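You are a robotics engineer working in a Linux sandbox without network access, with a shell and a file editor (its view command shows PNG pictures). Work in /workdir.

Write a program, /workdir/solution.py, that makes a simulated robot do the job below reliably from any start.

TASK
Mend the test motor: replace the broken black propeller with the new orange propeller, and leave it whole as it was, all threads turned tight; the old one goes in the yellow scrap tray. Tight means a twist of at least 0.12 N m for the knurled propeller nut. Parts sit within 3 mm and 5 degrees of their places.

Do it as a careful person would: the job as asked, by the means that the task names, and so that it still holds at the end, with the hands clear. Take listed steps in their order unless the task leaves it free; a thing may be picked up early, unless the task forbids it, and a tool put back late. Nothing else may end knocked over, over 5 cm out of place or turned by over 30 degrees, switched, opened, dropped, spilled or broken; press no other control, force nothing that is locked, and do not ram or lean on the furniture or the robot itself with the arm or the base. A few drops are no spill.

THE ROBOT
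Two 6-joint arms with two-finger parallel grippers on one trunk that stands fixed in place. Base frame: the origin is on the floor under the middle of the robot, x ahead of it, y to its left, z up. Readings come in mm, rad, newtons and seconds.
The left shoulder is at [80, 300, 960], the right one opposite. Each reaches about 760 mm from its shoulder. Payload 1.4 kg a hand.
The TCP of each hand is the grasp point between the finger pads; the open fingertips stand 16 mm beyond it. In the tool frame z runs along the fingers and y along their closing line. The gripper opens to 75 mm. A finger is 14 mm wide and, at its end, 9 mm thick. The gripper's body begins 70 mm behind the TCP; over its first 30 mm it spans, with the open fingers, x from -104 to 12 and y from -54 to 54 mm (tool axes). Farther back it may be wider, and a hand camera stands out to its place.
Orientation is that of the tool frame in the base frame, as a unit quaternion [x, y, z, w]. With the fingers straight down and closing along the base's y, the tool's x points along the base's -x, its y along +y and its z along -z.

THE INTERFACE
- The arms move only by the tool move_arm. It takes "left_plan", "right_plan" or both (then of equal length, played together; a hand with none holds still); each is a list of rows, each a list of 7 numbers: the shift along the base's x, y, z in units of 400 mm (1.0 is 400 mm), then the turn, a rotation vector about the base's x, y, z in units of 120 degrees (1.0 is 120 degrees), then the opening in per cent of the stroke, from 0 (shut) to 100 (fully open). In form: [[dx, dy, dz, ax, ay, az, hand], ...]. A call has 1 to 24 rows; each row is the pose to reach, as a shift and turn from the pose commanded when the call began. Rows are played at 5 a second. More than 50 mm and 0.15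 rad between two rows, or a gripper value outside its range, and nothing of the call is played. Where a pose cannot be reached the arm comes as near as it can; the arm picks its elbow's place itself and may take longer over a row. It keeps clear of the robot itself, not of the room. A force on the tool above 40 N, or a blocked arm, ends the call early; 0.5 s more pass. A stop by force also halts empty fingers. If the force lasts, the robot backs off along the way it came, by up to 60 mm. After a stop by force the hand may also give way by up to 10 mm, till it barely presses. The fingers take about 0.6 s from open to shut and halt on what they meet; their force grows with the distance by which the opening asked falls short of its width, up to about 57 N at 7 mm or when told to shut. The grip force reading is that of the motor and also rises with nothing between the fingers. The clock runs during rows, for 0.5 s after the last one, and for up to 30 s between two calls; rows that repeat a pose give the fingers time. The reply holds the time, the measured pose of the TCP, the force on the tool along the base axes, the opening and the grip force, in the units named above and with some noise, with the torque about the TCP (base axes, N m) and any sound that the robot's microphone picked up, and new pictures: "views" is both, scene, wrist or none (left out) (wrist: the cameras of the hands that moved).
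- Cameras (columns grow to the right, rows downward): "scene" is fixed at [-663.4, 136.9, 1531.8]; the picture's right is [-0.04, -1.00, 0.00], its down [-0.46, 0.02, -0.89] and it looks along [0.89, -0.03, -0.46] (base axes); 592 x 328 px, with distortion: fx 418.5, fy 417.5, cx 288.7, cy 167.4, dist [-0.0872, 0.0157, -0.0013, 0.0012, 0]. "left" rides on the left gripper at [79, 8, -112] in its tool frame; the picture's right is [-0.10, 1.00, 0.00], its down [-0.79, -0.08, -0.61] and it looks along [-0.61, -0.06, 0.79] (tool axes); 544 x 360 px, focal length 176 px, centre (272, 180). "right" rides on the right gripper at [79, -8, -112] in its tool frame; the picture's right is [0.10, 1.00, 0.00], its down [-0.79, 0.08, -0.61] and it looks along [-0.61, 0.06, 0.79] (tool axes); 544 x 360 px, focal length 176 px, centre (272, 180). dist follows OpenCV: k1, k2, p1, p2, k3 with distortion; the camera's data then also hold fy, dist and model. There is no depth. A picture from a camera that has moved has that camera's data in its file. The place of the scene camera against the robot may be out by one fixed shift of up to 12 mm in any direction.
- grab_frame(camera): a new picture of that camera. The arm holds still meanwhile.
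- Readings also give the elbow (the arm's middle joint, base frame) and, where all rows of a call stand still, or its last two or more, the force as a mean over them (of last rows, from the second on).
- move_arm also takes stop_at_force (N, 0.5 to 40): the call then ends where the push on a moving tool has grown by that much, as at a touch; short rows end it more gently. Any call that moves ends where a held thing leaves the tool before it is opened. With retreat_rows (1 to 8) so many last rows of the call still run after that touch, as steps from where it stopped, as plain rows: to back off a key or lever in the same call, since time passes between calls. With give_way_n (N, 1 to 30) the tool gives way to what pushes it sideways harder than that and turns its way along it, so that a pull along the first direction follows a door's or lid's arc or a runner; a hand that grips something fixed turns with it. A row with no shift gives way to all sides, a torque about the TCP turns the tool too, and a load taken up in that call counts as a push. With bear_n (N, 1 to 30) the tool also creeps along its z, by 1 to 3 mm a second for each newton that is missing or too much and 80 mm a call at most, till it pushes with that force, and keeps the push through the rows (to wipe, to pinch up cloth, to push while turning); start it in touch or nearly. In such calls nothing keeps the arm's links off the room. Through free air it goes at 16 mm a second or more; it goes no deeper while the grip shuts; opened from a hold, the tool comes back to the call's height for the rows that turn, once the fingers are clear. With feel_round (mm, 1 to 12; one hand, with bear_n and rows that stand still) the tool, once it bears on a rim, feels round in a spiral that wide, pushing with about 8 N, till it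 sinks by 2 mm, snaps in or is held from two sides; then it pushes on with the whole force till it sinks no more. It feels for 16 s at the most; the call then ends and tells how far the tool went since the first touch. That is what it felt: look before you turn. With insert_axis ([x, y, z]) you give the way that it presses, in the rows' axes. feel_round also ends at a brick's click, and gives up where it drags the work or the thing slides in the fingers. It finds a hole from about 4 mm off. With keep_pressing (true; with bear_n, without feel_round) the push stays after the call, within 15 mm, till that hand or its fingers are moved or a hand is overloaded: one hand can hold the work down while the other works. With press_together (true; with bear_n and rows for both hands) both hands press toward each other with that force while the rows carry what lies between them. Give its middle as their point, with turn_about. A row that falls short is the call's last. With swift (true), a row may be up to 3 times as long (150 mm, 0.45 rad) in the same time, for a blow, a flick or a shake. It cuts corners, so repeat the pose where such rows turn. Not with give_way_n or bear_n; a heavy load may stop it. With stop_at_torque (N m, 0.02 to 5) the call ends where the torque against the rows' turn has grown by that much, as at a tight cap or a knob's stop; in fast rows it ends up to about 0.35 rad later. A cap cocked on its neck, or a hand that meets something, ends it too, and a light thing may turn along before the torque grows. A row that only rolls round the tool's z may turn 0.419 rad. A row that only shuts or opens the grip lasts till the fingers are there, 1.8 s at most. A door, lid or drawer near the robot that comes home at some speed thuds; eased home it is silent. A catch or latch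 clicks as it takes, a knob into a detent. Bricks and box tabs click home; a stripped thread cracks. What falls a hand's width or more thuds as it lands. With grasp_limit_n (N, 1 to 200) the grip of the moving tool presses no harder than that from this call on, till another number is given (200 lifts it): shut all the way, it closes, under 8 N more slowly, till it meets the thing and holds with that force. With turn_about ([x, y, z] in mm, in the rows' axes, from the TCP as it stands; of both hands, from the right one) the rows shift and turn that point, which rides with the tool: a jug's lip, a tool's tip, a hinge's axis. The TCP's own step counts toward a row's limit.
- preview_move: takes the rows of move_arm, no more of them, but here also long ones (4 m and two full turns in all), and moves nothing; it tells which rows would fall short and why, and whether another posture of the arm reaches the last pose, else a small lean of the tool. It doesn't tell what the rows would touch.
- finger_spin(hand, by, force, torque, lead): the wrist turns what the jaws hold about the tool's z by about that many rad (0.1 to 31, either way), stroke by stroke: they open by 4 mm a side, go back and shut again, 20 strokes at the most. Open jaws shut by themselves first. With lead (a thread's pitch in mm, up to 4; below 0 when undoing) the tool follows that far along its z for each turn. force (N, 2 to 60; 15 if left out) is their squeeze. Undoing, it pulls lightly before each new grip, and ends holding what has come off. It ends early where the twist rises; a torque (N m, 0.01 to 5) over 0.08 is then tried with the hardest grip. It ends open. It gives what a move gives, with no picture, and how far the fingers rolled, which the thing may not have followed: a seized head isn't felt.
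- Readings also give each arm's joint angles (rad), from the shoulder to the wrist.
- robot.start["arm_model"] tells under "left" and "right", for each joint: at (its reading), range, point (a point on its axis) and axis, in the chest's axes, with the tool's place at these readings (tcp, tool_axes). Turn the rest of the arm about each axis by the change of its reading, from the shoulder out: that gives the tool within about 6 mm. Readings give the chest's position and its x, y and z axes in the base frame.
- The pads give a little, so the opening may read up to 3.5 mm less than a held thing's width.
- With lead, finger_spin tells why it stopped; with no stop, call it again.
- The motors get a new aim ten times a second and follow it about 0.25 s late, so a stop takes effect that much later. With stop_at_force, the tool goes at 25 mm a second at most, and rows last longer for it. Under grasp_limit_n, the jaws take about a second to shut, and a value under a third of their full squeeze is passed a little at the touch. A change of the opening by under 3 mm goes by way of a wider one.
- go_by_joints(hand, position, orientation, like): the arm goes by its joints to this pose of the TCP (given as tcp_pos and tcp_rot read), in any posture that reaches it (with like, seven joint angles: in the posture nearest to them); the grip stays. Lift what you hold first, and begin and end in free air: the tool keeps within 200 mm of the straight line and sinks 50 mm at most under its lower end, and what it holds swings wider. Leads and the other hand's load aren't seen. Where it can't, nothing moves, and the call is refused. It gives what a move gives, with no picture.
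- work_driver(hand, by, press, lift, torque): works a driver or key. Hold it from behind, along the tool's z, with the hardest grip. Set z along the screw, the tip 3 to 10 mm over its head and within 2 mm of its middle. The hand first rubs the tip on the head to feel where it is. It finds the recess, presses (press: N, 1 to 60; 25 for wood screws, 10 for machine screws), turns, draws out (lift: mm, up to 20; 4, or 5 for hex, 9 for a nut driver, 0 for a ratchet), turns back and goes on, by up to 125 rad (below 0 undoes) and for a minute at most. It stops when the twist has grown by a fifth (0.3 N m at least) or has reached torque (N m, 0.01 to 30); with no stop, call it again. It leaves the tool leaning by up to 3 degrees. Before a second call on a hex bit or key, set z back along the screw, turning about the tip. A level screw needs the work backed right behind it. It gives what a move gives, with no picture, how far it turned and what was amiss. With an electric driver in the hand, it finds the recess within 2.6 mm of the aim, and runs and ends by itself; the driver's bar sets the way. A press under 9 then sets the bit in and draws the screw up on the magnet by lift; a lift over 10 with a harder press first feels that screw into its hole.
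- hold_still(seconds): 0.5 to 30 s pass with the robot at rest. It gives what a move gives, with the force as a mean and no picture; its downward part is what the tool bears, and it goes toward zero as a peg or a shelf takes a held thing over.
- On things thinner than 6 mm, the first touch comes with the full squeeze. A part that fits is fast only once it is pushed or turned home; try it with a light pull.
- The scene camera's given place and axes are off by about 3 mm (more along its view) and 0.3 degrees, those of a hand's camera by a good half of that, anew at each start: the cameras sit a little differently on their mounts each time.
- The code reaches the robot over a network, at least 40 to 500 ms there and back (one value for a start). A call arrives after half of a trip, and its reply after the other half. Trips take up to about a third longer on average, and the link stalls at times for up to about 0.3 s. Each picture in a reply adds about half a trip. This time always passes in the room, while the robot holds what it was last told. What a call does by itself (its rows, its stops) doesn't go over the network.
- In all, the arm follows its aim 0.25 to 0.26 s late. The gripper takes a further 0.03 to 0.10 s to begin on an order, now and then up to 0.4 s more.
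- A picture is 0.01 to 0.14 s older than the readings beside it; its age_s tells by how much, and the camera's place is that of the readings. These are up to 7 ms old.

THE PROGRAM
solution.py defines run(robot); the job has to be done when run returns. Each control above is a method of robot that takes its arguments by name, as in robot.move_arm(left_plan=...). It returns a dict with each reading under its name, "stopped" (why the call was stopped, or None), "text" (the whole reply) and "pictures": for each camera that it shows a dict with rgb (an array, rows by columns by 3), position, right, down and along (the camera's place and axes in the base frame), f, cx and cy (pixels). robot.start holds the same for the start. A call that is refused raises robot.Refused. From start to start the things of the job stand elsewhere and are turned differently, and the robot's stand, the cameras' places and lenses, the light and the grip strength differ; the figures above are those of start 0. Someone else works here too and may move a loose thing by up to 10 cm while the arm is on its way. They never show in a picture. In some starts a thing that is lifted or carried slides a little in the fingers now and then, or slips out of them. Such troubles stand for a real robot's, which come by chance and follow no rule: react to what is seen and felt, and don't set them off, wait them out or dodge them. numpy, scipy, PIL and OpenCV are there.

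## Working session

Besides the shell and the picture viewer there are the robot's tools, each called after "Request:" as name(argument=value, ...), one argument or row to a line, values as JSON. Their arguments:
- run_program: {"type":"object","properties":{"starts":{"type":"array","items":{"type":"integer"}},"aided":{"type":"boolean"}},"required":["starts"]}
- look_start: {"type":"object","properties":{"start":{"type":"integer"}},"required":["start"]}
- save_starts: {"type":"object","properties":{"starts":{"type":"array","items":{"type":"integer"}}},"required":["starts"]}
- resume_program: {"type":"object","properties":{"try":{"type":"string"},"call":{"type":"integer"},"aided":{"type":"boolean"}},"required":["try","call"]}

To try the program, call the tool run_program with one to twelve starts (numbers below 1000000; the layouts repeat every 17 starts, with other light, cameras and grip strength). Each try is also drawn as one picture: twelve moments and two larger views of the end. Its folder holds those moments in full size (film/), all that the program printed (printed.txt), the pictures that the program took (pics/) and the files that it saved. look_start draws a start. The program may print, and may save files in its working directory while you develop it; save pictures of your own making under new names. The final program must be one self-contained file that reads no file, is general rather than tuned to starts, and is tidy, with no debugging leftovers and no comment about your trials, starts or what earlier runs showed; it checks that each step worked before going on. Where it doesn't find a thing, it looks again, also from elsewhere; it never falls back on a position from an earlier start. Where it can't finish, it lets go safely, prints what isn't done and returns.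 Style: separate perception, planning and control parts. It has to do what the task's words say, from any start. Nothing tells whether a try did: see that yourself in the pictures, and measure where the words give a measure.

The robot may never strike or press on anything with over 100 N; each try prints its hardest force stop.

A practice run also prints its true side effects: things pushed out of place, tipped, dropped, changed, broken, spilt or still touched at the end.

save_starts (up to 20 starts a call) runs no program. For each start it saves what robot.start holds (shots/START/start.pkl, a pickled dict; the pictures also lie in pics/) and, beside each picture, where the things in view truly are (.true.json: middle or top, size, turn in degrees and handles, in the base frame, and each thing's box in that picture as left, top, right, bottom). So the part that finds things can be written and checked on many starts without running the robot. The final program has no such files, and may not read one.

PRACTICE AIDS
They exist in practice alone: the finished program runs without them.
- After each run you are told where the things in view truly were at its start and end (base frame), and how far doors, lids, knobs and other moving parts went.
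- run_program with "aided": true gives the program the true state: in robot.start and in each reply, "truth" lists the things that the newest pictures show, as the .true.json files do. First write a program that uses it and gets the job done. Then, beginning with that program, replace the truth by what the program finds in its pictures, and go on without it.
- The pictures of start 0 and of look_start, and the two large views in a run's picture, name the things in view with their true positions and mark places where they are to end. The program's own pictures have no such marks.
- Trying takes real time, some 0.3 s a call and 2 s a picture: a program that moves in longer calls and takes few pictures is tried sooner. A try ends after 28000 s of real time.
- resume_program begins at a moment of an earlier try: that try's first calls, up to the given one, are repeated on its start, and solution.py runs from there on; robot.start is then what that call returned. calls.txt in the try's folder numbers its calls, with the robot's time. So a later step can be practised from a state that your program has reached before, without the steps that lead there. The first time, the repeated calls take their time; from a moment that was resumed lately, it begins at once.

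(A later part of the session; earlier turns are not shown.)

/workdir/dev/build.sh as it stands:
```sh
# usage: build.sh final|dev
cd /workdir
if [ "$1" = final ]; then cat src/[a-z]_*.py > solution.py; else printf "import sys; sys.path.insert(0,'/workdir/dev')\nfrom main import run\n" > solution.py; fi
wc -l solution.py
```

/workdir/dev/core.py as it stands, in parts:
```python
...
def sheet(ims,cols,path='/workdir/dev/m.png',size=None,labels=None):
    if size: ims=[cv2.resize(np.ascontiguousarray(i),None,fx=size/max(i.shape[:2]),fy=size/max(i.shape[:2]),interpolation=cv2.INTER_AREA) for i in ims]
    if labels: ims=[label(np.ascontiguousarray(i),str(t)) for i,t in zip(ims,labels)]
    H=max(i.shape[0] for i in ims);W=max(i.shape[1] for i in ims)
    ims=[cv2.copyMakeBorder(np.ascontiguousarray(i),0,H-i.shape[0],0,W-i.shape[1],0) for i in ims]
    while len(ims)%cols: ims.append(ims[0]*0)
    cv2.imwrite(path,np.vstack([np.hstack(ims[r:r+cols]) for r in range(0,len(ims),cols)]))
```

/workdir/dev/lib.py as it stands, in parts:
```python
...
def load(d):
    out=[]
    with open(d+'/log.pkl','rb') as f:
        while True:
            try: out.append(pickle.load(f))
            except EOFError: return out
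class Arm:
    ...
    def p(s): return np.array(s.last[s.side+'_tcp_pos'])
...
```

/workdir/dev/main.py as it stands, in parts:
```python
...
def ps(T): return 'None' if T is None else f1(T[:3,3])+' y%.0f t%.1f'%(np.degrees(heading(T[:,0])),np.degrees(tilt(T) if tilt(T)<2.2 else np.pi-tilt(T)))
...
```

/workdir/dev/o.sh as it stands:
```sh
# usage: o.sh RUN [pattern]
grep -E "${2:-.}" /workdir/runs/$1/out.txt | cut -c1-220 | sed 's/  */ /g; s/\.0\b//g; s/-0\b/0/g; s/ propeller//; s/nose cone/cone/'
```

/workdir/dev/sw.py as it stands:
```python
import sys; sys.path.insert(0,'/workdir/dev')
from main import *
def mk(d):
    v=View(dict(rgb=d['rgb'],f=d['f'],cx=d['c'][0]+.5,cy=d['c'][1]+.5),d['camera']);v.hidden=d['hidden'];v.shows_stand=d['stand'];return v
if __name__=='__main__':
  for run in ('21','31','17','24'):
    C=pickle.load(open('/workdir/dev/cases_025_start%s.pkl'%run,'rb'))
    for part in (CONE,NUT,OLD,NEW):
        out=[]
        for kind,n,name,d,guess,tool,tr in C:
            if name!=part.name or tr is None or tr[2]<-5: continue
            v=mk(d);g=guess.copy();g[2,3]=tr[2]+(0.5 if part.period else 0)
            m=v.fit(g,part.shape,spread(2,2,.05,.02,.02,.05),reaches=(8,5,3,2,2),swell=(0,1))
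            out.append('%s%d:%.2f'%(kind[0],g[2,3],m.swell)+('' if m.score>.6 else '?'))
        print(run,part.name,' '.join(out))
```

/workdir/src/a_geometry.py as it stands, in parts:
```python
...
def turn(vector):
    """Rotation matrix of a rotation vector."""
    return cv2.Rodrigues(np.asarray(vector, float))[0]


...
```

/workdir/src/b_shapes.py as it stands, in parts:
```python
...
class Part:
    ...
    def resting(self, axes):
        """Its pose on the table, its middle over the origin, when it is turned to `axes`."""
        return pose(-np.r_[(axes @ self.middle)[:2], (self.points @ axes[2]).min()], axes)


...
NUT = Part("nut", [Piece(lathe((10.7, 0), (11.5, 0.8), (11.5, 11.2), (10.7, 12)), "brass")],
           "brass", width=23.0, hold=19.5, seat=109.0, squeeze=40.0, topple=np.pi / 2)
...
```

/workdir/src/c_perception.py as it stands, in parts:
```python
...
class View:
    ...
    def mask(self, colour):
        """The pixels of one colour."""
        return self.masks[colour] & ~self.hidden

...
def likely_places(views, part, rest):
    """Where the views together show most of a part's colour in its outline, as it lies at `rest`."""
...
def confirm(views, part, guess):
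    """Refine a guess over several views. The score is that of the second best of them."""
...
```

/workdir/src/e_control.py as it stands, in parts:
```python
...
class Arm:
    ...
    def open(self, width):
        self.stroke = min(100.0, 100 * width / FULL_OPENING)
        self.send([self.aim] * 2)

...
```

View /workdir/runs/032_start62/film.png

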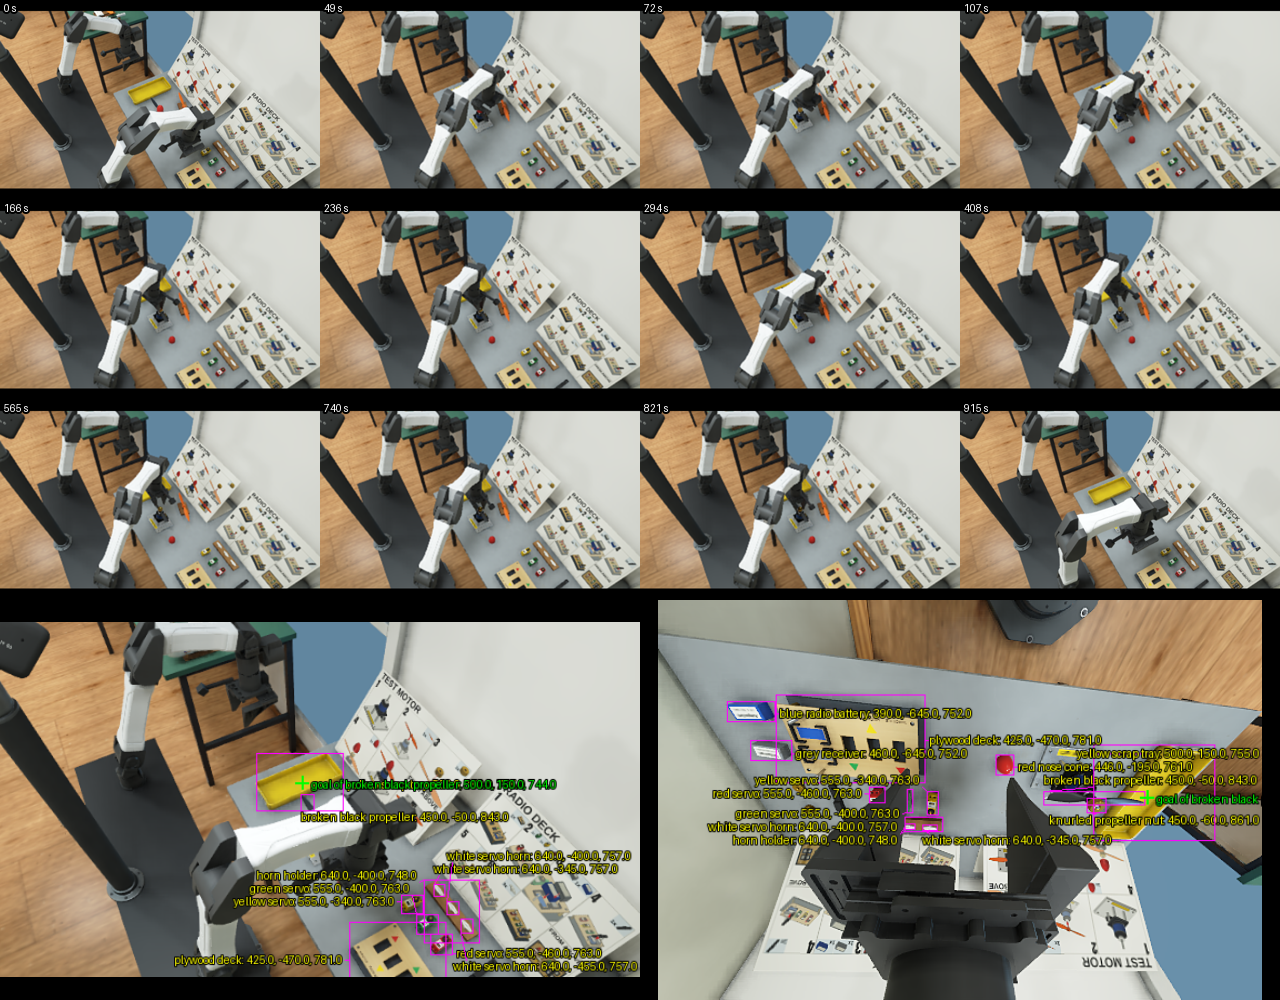

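```bash
cd /workdir && ls runs/032_start62 runs/032_start62/pics | head -30; ls runs/032_start62/pics | wc -l; wc runs/032_start62/calls.txt; sed -n '1,5p' runs/032_start62/calls.txt | cut -c1-300; grep -n -i stop runs/032_start62/calls.txt | cut -c1-300 | head
```

```text
runs/032_start62:
calls.txt
film
film.png
pics
printed.txt
solution.py

runs/032_start62/pics:
000_left.json
000_left.png
000_right.json
000_right.png
000_scene.json
000_scene.png
005_left.json
005_left.png
009_right.json
009_right.png
012_right.json
012_right.png
016_right.json
016_right.png
019_right.json
019_right.png
024_right.json
024_right.png
028_right.json
028_right.png
040_right.json
160
  519  2076 10740 runs/032_start62/calls.txt
1 1.8 s move_arm
2 3.5 s move_arm
3 6.1 s move_arm
4 7.0 s move_arm
5 10.5 s move_arm
```

```bash
cd /workdir && ls runs/032_start62/pics/*.png | sed 's/.*\///; s/_right.png//' | tr '\n' ' '; echo; cat dev/mont.py; awk '{print $1":"$2}' runs/032_start62/calls.txt | sed -n '100,260p' | tr '\n' ' '
```

```text
000_left.png 000 000_scene.png 005_left.png 009 012 016 019 024 028 040 045 055 061 064 083 097 109 121 133 145 156 168 179 190 202 215 220 225 227 237 240 244 247 264 267 277 280 288 291 298 301 313 316 326 329 336 339 348 351 360 363 372 375 385 388 398 401 417 420 430 433 440 443 451 454 461 464 471 474 489 492 515 518 527 530 541 544 557 560 
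import sys,cv2,numpy as np
# usage: mont.py out cols scale rot [crop x0,y0,x1,y1 | -] files...
out,cols,sc,rot,crop=sys.argv[1],int(sys.argv[2]),float(sys.argv[3]),int(sys.argv[4]),sys.argv[5]
ims=[]
for f in sys.argv[6:]:
    i=cv2.imread(f)
    if crop!='-':
        x0,y0,x1,y1=map(int,crop.split(',')); i=i[y0:y1,x0:x1]
    if rot: i=i[::-1,::-1]
    i=cv2.resize(np.ascontiguousarray(i),None,fx=sc,fy=sc,interpolation=cv2.INTER_CUBIC if sc>=1 else cv2.INTER_AREA)
    p=f.split('/'); lab=p[-1][:-4]
    if len(p)>2 and p[-3][:3].isdigit(): lab=p[-3][:3]+'/'+lab
    cv2.putText(i,lab,(3,14),0,0.5,(0,0,0),3);cv2.putText(i,lab,(3,14),0,0.5,(0,255,255),1)
    ims.append(i)
H=max(i.shape[0] for i in ims);W=max(i.shape[1] for i in ims)
ims=[cv2.copyMakeBorder(i,0,H-i.shape[0],0,W-i.shape[1],0) for i in ims]
while len(ims)%cols: ims.append(ims[0]*0)
cv2.imwrite(out,np.vstack([np.hstack(ims[r:r+cols]) for r in range(0,len(ims),cols)]))
100:213.5 101:215.4 102:216.6 103:217.9 104:223.5 105:225.1 106:226.0 107:227.6 108:229.9 109:235.5 110:237.0 111:239.0 112:240.1 113:241.5 114:247.2 115:248.7 116:249.6 117:251.1 118:253.3 119:258.9 120:260.4 121:262.4 122:263.5 123:264.9 124:270.5 125:272.0 126:272.9 127:274.3 128:277.0 129:282.6 130:284.1 131:286.1 132:287.2 133:288.6 134:294.2 135:295.8 136:296.7 137:298.1 138:300.4 139:306.0 140:307.5 141:309.5 142:310.6 143:312.0 144:317.6 145:319.1 146:320.1 147:321.4 148:323.7 149:329.3 150:330.8 151:332.8 152:333.9 153:335.2 154:340.9 155:342.4 156:343.4 157:344.9 158:347.1 159:352.8 160:354.3 161:356.3 162:357.4 163:358.7 164:364.4 165:365.9 166:366.9 167:368.3 168:370.7 169:376.3 170:377.9 171:379.8 172:382.8 173:385.1 174:386.2 175:387.5 176:393.2 177:396.9 178:397.9 179:403.7 180:406.2 181:407.5 182:408.5 183:415.6 184:419.3 185:420.4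 186:421.6 187:422.5 188:424.9 189:425.9 190:427.3 191:428.7 192:432.3 193:433.4 194:435.0 195:437.9 196:439.1 197:442.8 198:443.8 199:449.6 200:452.1 201:453.1 202:456.7 203:458.1 204:459.0 205:460.8 206:461.9 207:462.9 208:465.2 209:466.3 210:467.5 211:468.6 212:469.7 213:470.9 214:472.0 215:473.2 216:474.3 217:475.4 218:476.6 219:478.5 220:479.9 221:482.0 222:483.1 223:484.0 224:485.9 225:487.0 226:487.9 227:490.3 228:491.4 229:492.6 230:493.7 231:494.8 232:496.8 233:498.1 234:500.1 235:501.2 236:502.2 237:503.7 238:504.8 239:505.8 240:508.1 241:509.2 242:511.0 243:512.1 244:514.5 245:515.6 246:516.5 247:518.4 248:519.5 249:520.5 250:522.4 251:523.5 252:525.4 253:526.8 254:529.1 255:530.3 256:531.2 257:532.9 258:534.1 259:535.0 260:536.8 
```

```bash
cd /workdir && P=runs/032_start62/pics; python dev/mont.py dev/m.png 4 1.4 1 160,90,400,260 $(for n in 202 215 220 225 227 237 240 244 247 264 267 277; do echo $P/${n}_right.png; done)
```

```text
(no output)
```

View /workdir/dev/m.png

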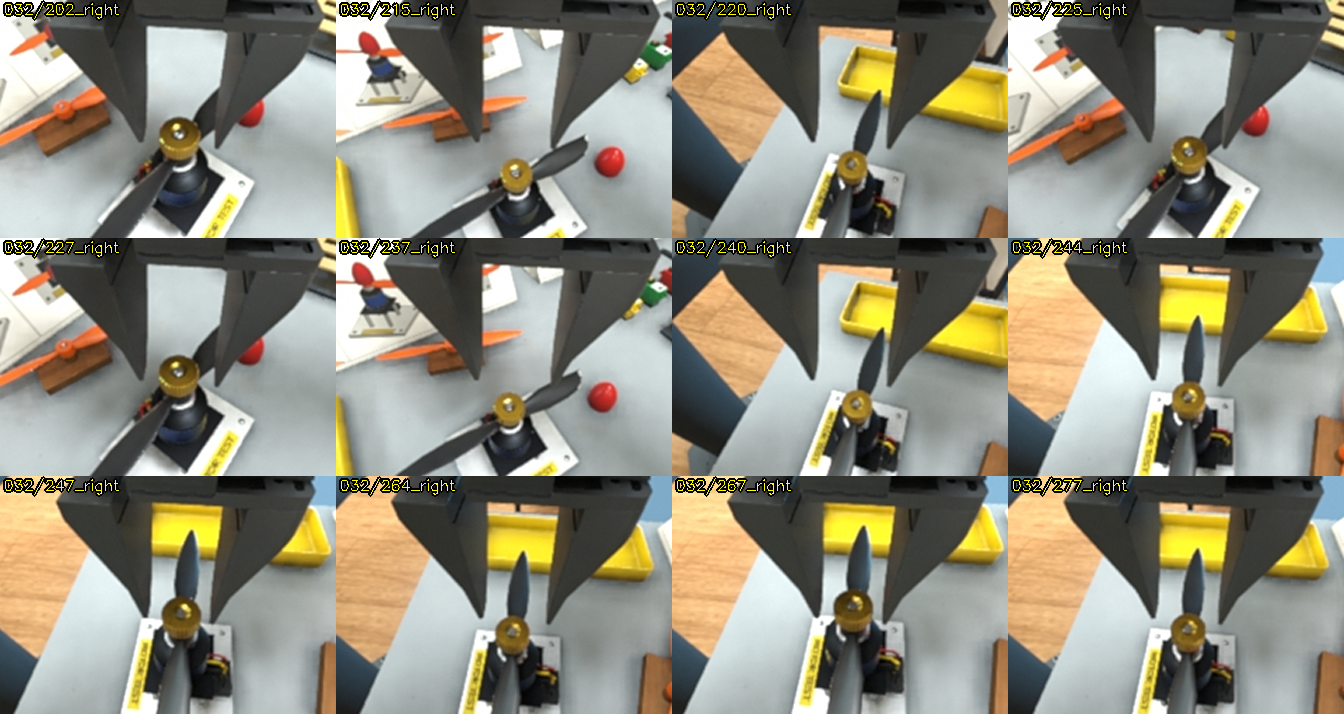

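```bash
cd /workdir && sh dev/build.sh dev
```

```text
2 solution.py
```

Request:
run_program(
  starts=[62,63,64,65,76,77],
  aided=true,
)

```text
start 62: the program ran to its end; ended at 695 s after 303 calls; force stops 0; side effects: none; picture: runs/033_start62/film.png
truly, at the start (base frame, mm): orange propeller middle [609.0, -56.0, 771.0], turned -107.0 degrees; red nose cone middle [450.0, -60.0, 871.0], turned -90.0 degrees; broken black propeller middle [450.0, -50.0, 843.0], turned -90.0 degrees; scrap tray top [500.0, 150.0, 744.0], turned -90.0 degrees; yellow servo middle [555.0, -340.0, 763.0], turned -93.0 degrees; plywood deck middle [425.0, -470.0, 781.0], turned -90.0 degrees; green servo middle [555.0, -400.0, 763.0], turned -88.0 degrees; yellow scrap tray middle [500.0, 150.0, 755.0], turned -90.0 degrees; red servo middle [555.0, -460.0, 763.0], turned -86.0 degrees; white servo horn middle [640.0, -345.0, 757.0], turned -90.0 degrees; white servo horn middle [640.0, -400.0, 757.0], turned -90.0 degrees; horn holder middle [640.0, -400.0, 748.0], turned -90.0 degrees; white servo horn middle [640.0, -455.0, 757.0], turned -90.0 degrees; propeller holder middle [609.0, -56.0, 759.0], turned -107.0 degrees; black clamp strap middle [595.0, -560.0, 747.0], turned -87.0 degrees; blue radio battery middle [390.0, -645.0, 752.0], turned -85.0 degrees
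truly, at the end (base frame, mm): orange propeller middle [450.0, -61.0, 843.0], turned 90.0 degrees; red nose cone middle [507.0, -186.0, 761.0], turned -54.0 degrees; broken black propeller middle [474.0, 148.0, 749.0], turned -164.0 degrees; scrap tray top [499.0, 149.0, 744.0], turned -90.0 degrees; yellow scrap tray middle [499.0, 149.0, 755.0], turned -90.0 degrees; plywood deck middle [425.0, -470.0, 781.0], turned -90.0 degrees; yellow servo middle [555.0, -340.0, 763.0], turned -93.0 degrees; green servo middle [555.0, -400.0, 763.0], turned -88.0 degrees; red servo middle [555.0, -460.0, 763.0], turned -86.0 degrees; white servo horn middle [640.0, -345.0, 757.0], turned -90.0 degrees; white servo horn middle [640.0, -400.0, 757.0], turned -90.0 degrees; horn holder middle [640.0, -400.0, 748.0], turned -90.0 degrees; white servo horn middle [640.0, -455.0, 757.0], turned -90.0 degrees; blue radio battery middle [390.0, -645.0, 752.0], turned -85.0 degrees; propeller holder middle [610.0, -56.0, 759.0], turned -106.0 degrees; grey receiver middle [460.0, -645.0, 752.0], turned -94.0 degrees

start 63: the program ran to its end; ended at 1002 s after 530 calls; force stops 0; side effects: none; picture: runs/033_start63/film.png
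truly, at the start (base frame, mm): orange propeller middle [491.0, 88.0, 771.0], turned -19.0 degrees; red nose cone middle [361.0, 134.0, 871.0], turned -45.0 degrees; broken black propeller middle [354.0, 141.0, 843.0], turned -45.0 degrees; scrap tray top [247.0, 318.0, 744.0], turned -45.0 degrees; propeller leaflet middle [536.0, 402.0, 873.0], turned -43.0 degrees; yellow scrap tray middle [247.0, 318.0, 755.0], turned -45.0 degrees; propeller holder middle [491.0, 88.0, 759.0], turned -19.0 degrees; plywood deck middle [633.0, -173.0, 781.0], turned -45.0 degrees; blue radio battery middle [732.0, -322.0, 752.0], turned -40.0 degrees; yellow servo middle [633.0, 11.0, 763.0], turned -48.0 degrees; white servo horn middle [696.0, 67.0, 757.0], turned -45.0 degrees; grey receiver middle [781.0, -272.0, 752.0], turned -49.0 degrees; green servo middle [675.0, -32.0, 763.0], turned -43.0 degrees; red servo middle [718.0, -74.0, 763.0], turned -41.0 degrees
truly, at the end (base frame, mm): orange propeller middle [361.0, 135.0, 843.0], turned -45.0 degrees; red nose cone middle [361.0, 134.0, 871.0], turned -24.0 degrees; broken black propeller middle [265.0, 334.0, 749.0], turned 44.0 degrees; scrap tray top [247.0, 318.0, 744.0], turned -45.0 degrees; yellow scrap tray middle [247.0, 318.0, 755.0], turned -45.0 degrees; propeller leaflet middle [536.0, 402.0, 873.0], turned -43.0 degrees; plywood deck middle [633.0, -173.0, 781.0], turned -45.0 degrees; propeller holder middle [491.0, 88.0, 759.0], turned -19.0 degrees; blue radio battery middle [732.0, -322.0, 752.0], turned -40.0 degrees; grey receiver middle [781.0, -272.0, 752.0], turned -49.0 degrees; green servo middle [675.0, -32.0, 763.0], turned -43.0 degrees; yellow servo middle [633.0, 11.0, 763.0],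 turned -48.0 degrees; red servo middle [718.0, -74.0, 763.0], turned -41.0 degrees

start 64: the program ran to its end; ended at 1475 s after 585 calls; force stops 0; side effects: none; picture: runs/033_start64/film.png
truly, at the start (base frame, mm): orange propeller middle [479.0, -183.0, 771.0], turned -81.0 degrees; red nose cone middle [450.0, -60.0, 871.0], turned -90.0 degrees; broken black propeller middle [450.0, -50.0, 843.0], turned -90.0 degrees; scrap tray top [500.0, 150.0, 744.0], turned -90.0 degrees; propeller holder middle [479.0, -183.0, 759.0], turned -81.0 degrees; yellow servo middle [555.0, -340.0, 763.0], turned -93.0 degrees; plywood deck middle [425.0, -470.0, 781.0], turned -90.0 degrees; green servo middle [555.0, -400.0, 763.0], turned -88.0 degrees; yellow scrap tray middle [500.0, 150.0, 755.0], turned -90.0 degrees; red servo middle [555.0, -460.0, 763.0], turned -86.0 degrees; white servo horn middle [640.0, -345.0, 757.0], turned -90.0 degrees; white servo horn middle [640.0, -400.0, 757.0], turned -90.0 degrees; horn holder middle [640.0, -400.0, 748.0], turned -90.0 degrees; black clamp strap middle [595.0, -560.0, 747.0], turned -87.0 degrees; blue radio battery middle [390.0, -645.0, 752.0], turned -85.0 degrees; grey receiver middle [460.0, -645.0, 752.0], turned -94.0 degrees
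truly, at the end (base frame, mm): orange propeller middle [450.0, -61.0, 843.0], turned 90.0 degrees; red nose cone middle [450.0, -60.0, 871.0], turned -147.0 degrees; broken black propeller middle [482.0, 138.0, 754.0], turned 172.0 degrees; scrap tray top [500.0, 150.0, 744.0], turned -90.0 degrees; yellow scrap tray middle [500.0, 150.0, 755.0], turned -90.0 degrees; propeller holder middle [479.0, -183.0, 759.0], turned -81.0 degrees; plywood deck middle [425.0, -470.0, 781.0], turned -90.0 degrees; yellow servo middle [555.0, -340.0, 763.0], turned -93.0 degrees; green servo middle [555.0, -400.0, 763.0], turned -88.0 degrees; red servo middle [555.0, -460.0, 763.0], turned -86.0 degrees; white servo horn middle [640.0, -345.0, 757.0], turned -90.0 degrees; white servo horn middle [640.0, -400.0, 757.0], turned -90.0 degrees; horn holder middle [640.0, -400.0, 748.0], turned -90.0 degrees; blue radio battery middle [390.0, -645.0, 752.0], turned -85.0 degrees; grey receiver middle [460.0, -645.0, 752.0], turned -94.0 degrees; black clamp strap middle [595.0, -560.0, 747.0], turned -87.0 degrees

start 65: the program ran to its end; ended at 1100 s after 522 calls; force stops 0; side effects: none; picture: runs/033_start65/film.png
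truly, at the start (base frame, mm): orange propeller middle [634.0, -79.0, 771.0], turned -85.0 degrees; red nose cone middle [450.0, -60.0, 871.0], turned -90.0 degrees; broken black propeller middle [450.0, -50.0, 843.0], turned -90.0 degrees; scrap tray top [500.0, 150.0, 744.0], turned -90.0 degrees; yellow servo middle [555.0, -340.0, 763.0], turned -93.0 degrees; plywood deck middle [425.0, -470.0, 781.0], turned -90.0 degrees; green servo middle [555.0, -400.0, 763.0], turned -88.0 degrees; yellow scrap tray middle [500.0, 150.0, 755.0], turned -90.0 degrees; red servo middle [555.0, -460.0, 763.0], turned -86.0 degrees; white servo horn middle [640.0, -345.0, 757.0], turned -90.0 degrees; white servo horn middle [640.0, -400.0, 757.0], turned -90.0 degrees; horn holder middle [640.0, -400.0, 748.0], turned -90.0 degrees; propeller holder middle [634.0, -79.0, 759.0], turned -85.0 degrees; black clamp strap middle [595.0, -560.0, 747.0], turned -87.0 degrees; blue radio battery middle [390.0, -645.0, 752.0], turned -85.0 degrees; grey receiver middle [460.0, -645.0, 752.0], turned -94.0 degrees
truly, at the end (base frame, mm): orange propeller middle [450.0, -60.0, 843.0], turned 90.0 degrees; red nose cone middle [450.0, -60.0, 871.0], turned -75.0 degrees; broken black propeller middle [483.0, 145.0, 749.0], turned 178.0 degrees; scrap tray top [500.0, 150.0, 744.0], turned -90.0 degrees; yellow scrap tray middle [500.0, 150.0, 755.0], turned -90.0 degrees; plywood deck middle [425.0, -470.0, 781.0], turned -90.0 degrees; yellow servo middle [555.0, -340.0, 763.0], turned -93.0 degrees; green servo middle [555.0, -400.0, 763.0], turned -88.0 degrees; red servo middle [555.0, -460.0, 763.0], turned -86.0 degrees; white servo horn middle [640.0, -345.0, 757.0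], turned -90.0 degrees; white servo horn middle [640.0, -400.0, 757.0], turned -90.0 degrees; horn holder middle [640.0, -400.0, 748.0], turned -90.0 degrees; blue radio battery middle [390.0, -645.0, 752.0], turned -85.0 degrees; grey receiver middle [460.0, -645.0, 752.0], turned -94.0 degrees; black clamp strap middle [595.0, -560.0, 747.0], turned -87.0 degrees; propeller holder middle [634.0, -79.0, 759.0], turned -85.0 degrees

start 76: the program ran to its end; ended at 978 s after 508 calls; force stops 0; side effects: none; picture: runs/033_start76/film.png
truly, at the start (base frame, mm): orange propeller middle [501.0, -16.0, 771.0], turned -102.0 degrees; red nose cone middle [400.0, -60.0, 871.0], turned -90.0 degrees; broken black propeller middle [400.0, -50.0, 843.0], turned -90.0 degrees; scrap tray top [450.0, 150.0, 744.0], turned -90.0 degrees; yellow servo middle [505.0, -340.0, 763.0], turned -93.0 degrees; green servo middle [505.0, -400.0, 763.0], turned -88.0 degrees; plywood deck middle [375.0, -470.0, 781.0], turned -90.0 degrees; yellow scrap tray middle [450.0, 150.0, 755.0], turned -90.0 degrees; red servo middle [505.0, -460.0, 763.0], turned -86.0 degrees; white servo horn middle [590.0, -345.0, 757.0], turned -90.0 degrees; white servo horn middle [590.0, -400.0, 757.0], turned -90.0 degrees; horn holder middle [590.0, -400.0, 748.0], turned -90.0 degrees; white servo horn middle [590.0, -455.0, 757.0], turned -90.0 degrees; black clamp strap middle [545.0, -560.0, 747.0], turned -87.0 degrees; propeller holder middle [501.0, -16.0, 759.0], turned -102.0 degrees; grey receiver middle [410.0, -645.0, 752.0], turned -94.0 degrees
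truly, at the end (base frame, mm): orange propeller middle [400.0, -60.0, 843.0], turned -89.0 degrees; red nose cone middle [400.0, -60.0, 871.0], turned -112.0 degrees; broken black propeller middle [437.0, 149.0, 749.0], turned 180.0 degrees; scrap tray top [450.0, 150.0, 744.0], turned -90.0 degrees; yellow scrap tray middle [450.0, 150.0, 755.0], turned -90.0 degrees; yellow servo middle [505.0, -340.0, 763.0], turned -93.0 degrees; plywood deck middle [375.0, -470.0, 781.0], turned -90.0 degrees; green servo middle [505.0, -400.0, 763.0], turned -88.0 degrees; red servo middle [505.0, -460.0, 763.0], turned -86.0 degrees; white servo horn middle [590.0, -345.0, 757.0], turned -90.0 degrees; white servo horn middle [590.0, -400.0, 757.0], turned -90.0 degrees; horn holder middle [590.0, -400.0, 748.0], turned -90.0 degrees; white servo horn middle [590.0, -455.0, 757.0], turned -90.0 degrees; propeller holder middle [498.0, -18.0, 759.0], turned -103.0 degrees; black clamp strap middle [545.0, -560.0, 747.0], turned -87.0 degrees; blue radio battery middle [340.0, -645.0, 752.0], turned -85.0 degrees

start 77: the program ran to its end; ended at 1131 s after 527 calls; force stops 0; side effects: none; picture: runs/033_start77/film.png
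truly, at the start (base frame, mm): orange propeller middle [553.0, -89.0, 771.0], turned -112.0 degrees; red nose cone middle [400.0, 40.0, 871.0], turned -90.0 degrees; broken black propeller middle [400.0, 50.0, 843.0], turned -90.0 degrees; scrap tray top [450.0, 250.0, 744.0], turned -90.0 degrees; plywood deck middle [375.0, -370.0, 781.0], turned -90.0 degrees; yellow scrap tray middle [450.0, 250.0, 755.0], turned -90.0 degrees; green servo middle [505.0, -300.0, 763.0], turned -88.0 degrees; red servo middle [505.0, -360.0, 763.0], turned -86.0 degrees; yellow servo middle [505.0, -240.0, 763.0], turned -93.0 degrees; white servo horn middle [590.0, -300.0, 757.0], turned -90.0 degrees; white servo horn middle [590.0, -355.0, 757.0], turned -90.0 degrees; white servo horn middle [590.0, -245.0, 757.0], turned -90.0 degrees; horn holder middle [590.0, -300.0, 748.0], turned -90.0 degrees; black clamp strap middle [545.0, -460.0, 747.0], turned -87.0 degrees; grey receiver middle [410.0, -545.0, 752.0], turned -94.0 degrees; blue radio battery middle [340.0, -545.0, 752.0], turned -85.0 degrees
truly, at the end (base frame, mm): orange propeller middle [401.0, 40.0, 843.0], turned 90.0 degrees; red nose cone middle [400.0, 40.0, 871.0], turned -91.0 degrees; broken black propeller middle [451.0, 251.0, 749.0], turned 0.0 degrees; scrap tray top [450.0, 250.0, 744.0], turned -90.0 degrees; plywood deck middle [375.0, -370.0, 781.0], turned -90.0 degrees; green servo middle [505.0, -300.0, 763.0], turned -88.0 degrees; red servo middle [505.0, -360.0, 763.0], turned -86.0 degrees; yellow servo middle [505.0, -240.0, 763.0], turned -93.0 degrees; white servo horn middle [590.0, -300.0, 757.0], turned -90.0 degrees; yellow scrap tray middle [450.0, 250.0, 755.0], turned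 -90.0 degrees; white servo horn middle [590.0, -355.0, 757.0], turned -90.0 degrees; white servo horn middle [590.0, -245.0, 757.0], turned -90.0 degrees; horn holder middle [590.0, -300.0, 748.0], turned -90.0 degrees; black clamp strap middle [545.0, -460.0, 747.0], turned -87.0 degrees; grey receiver middle [410.0, -545.0, 752.0], turned -94.0 degrees; blue radio battery middle [340.0, -545.0, 752.0], turned -85.0 degrees
```

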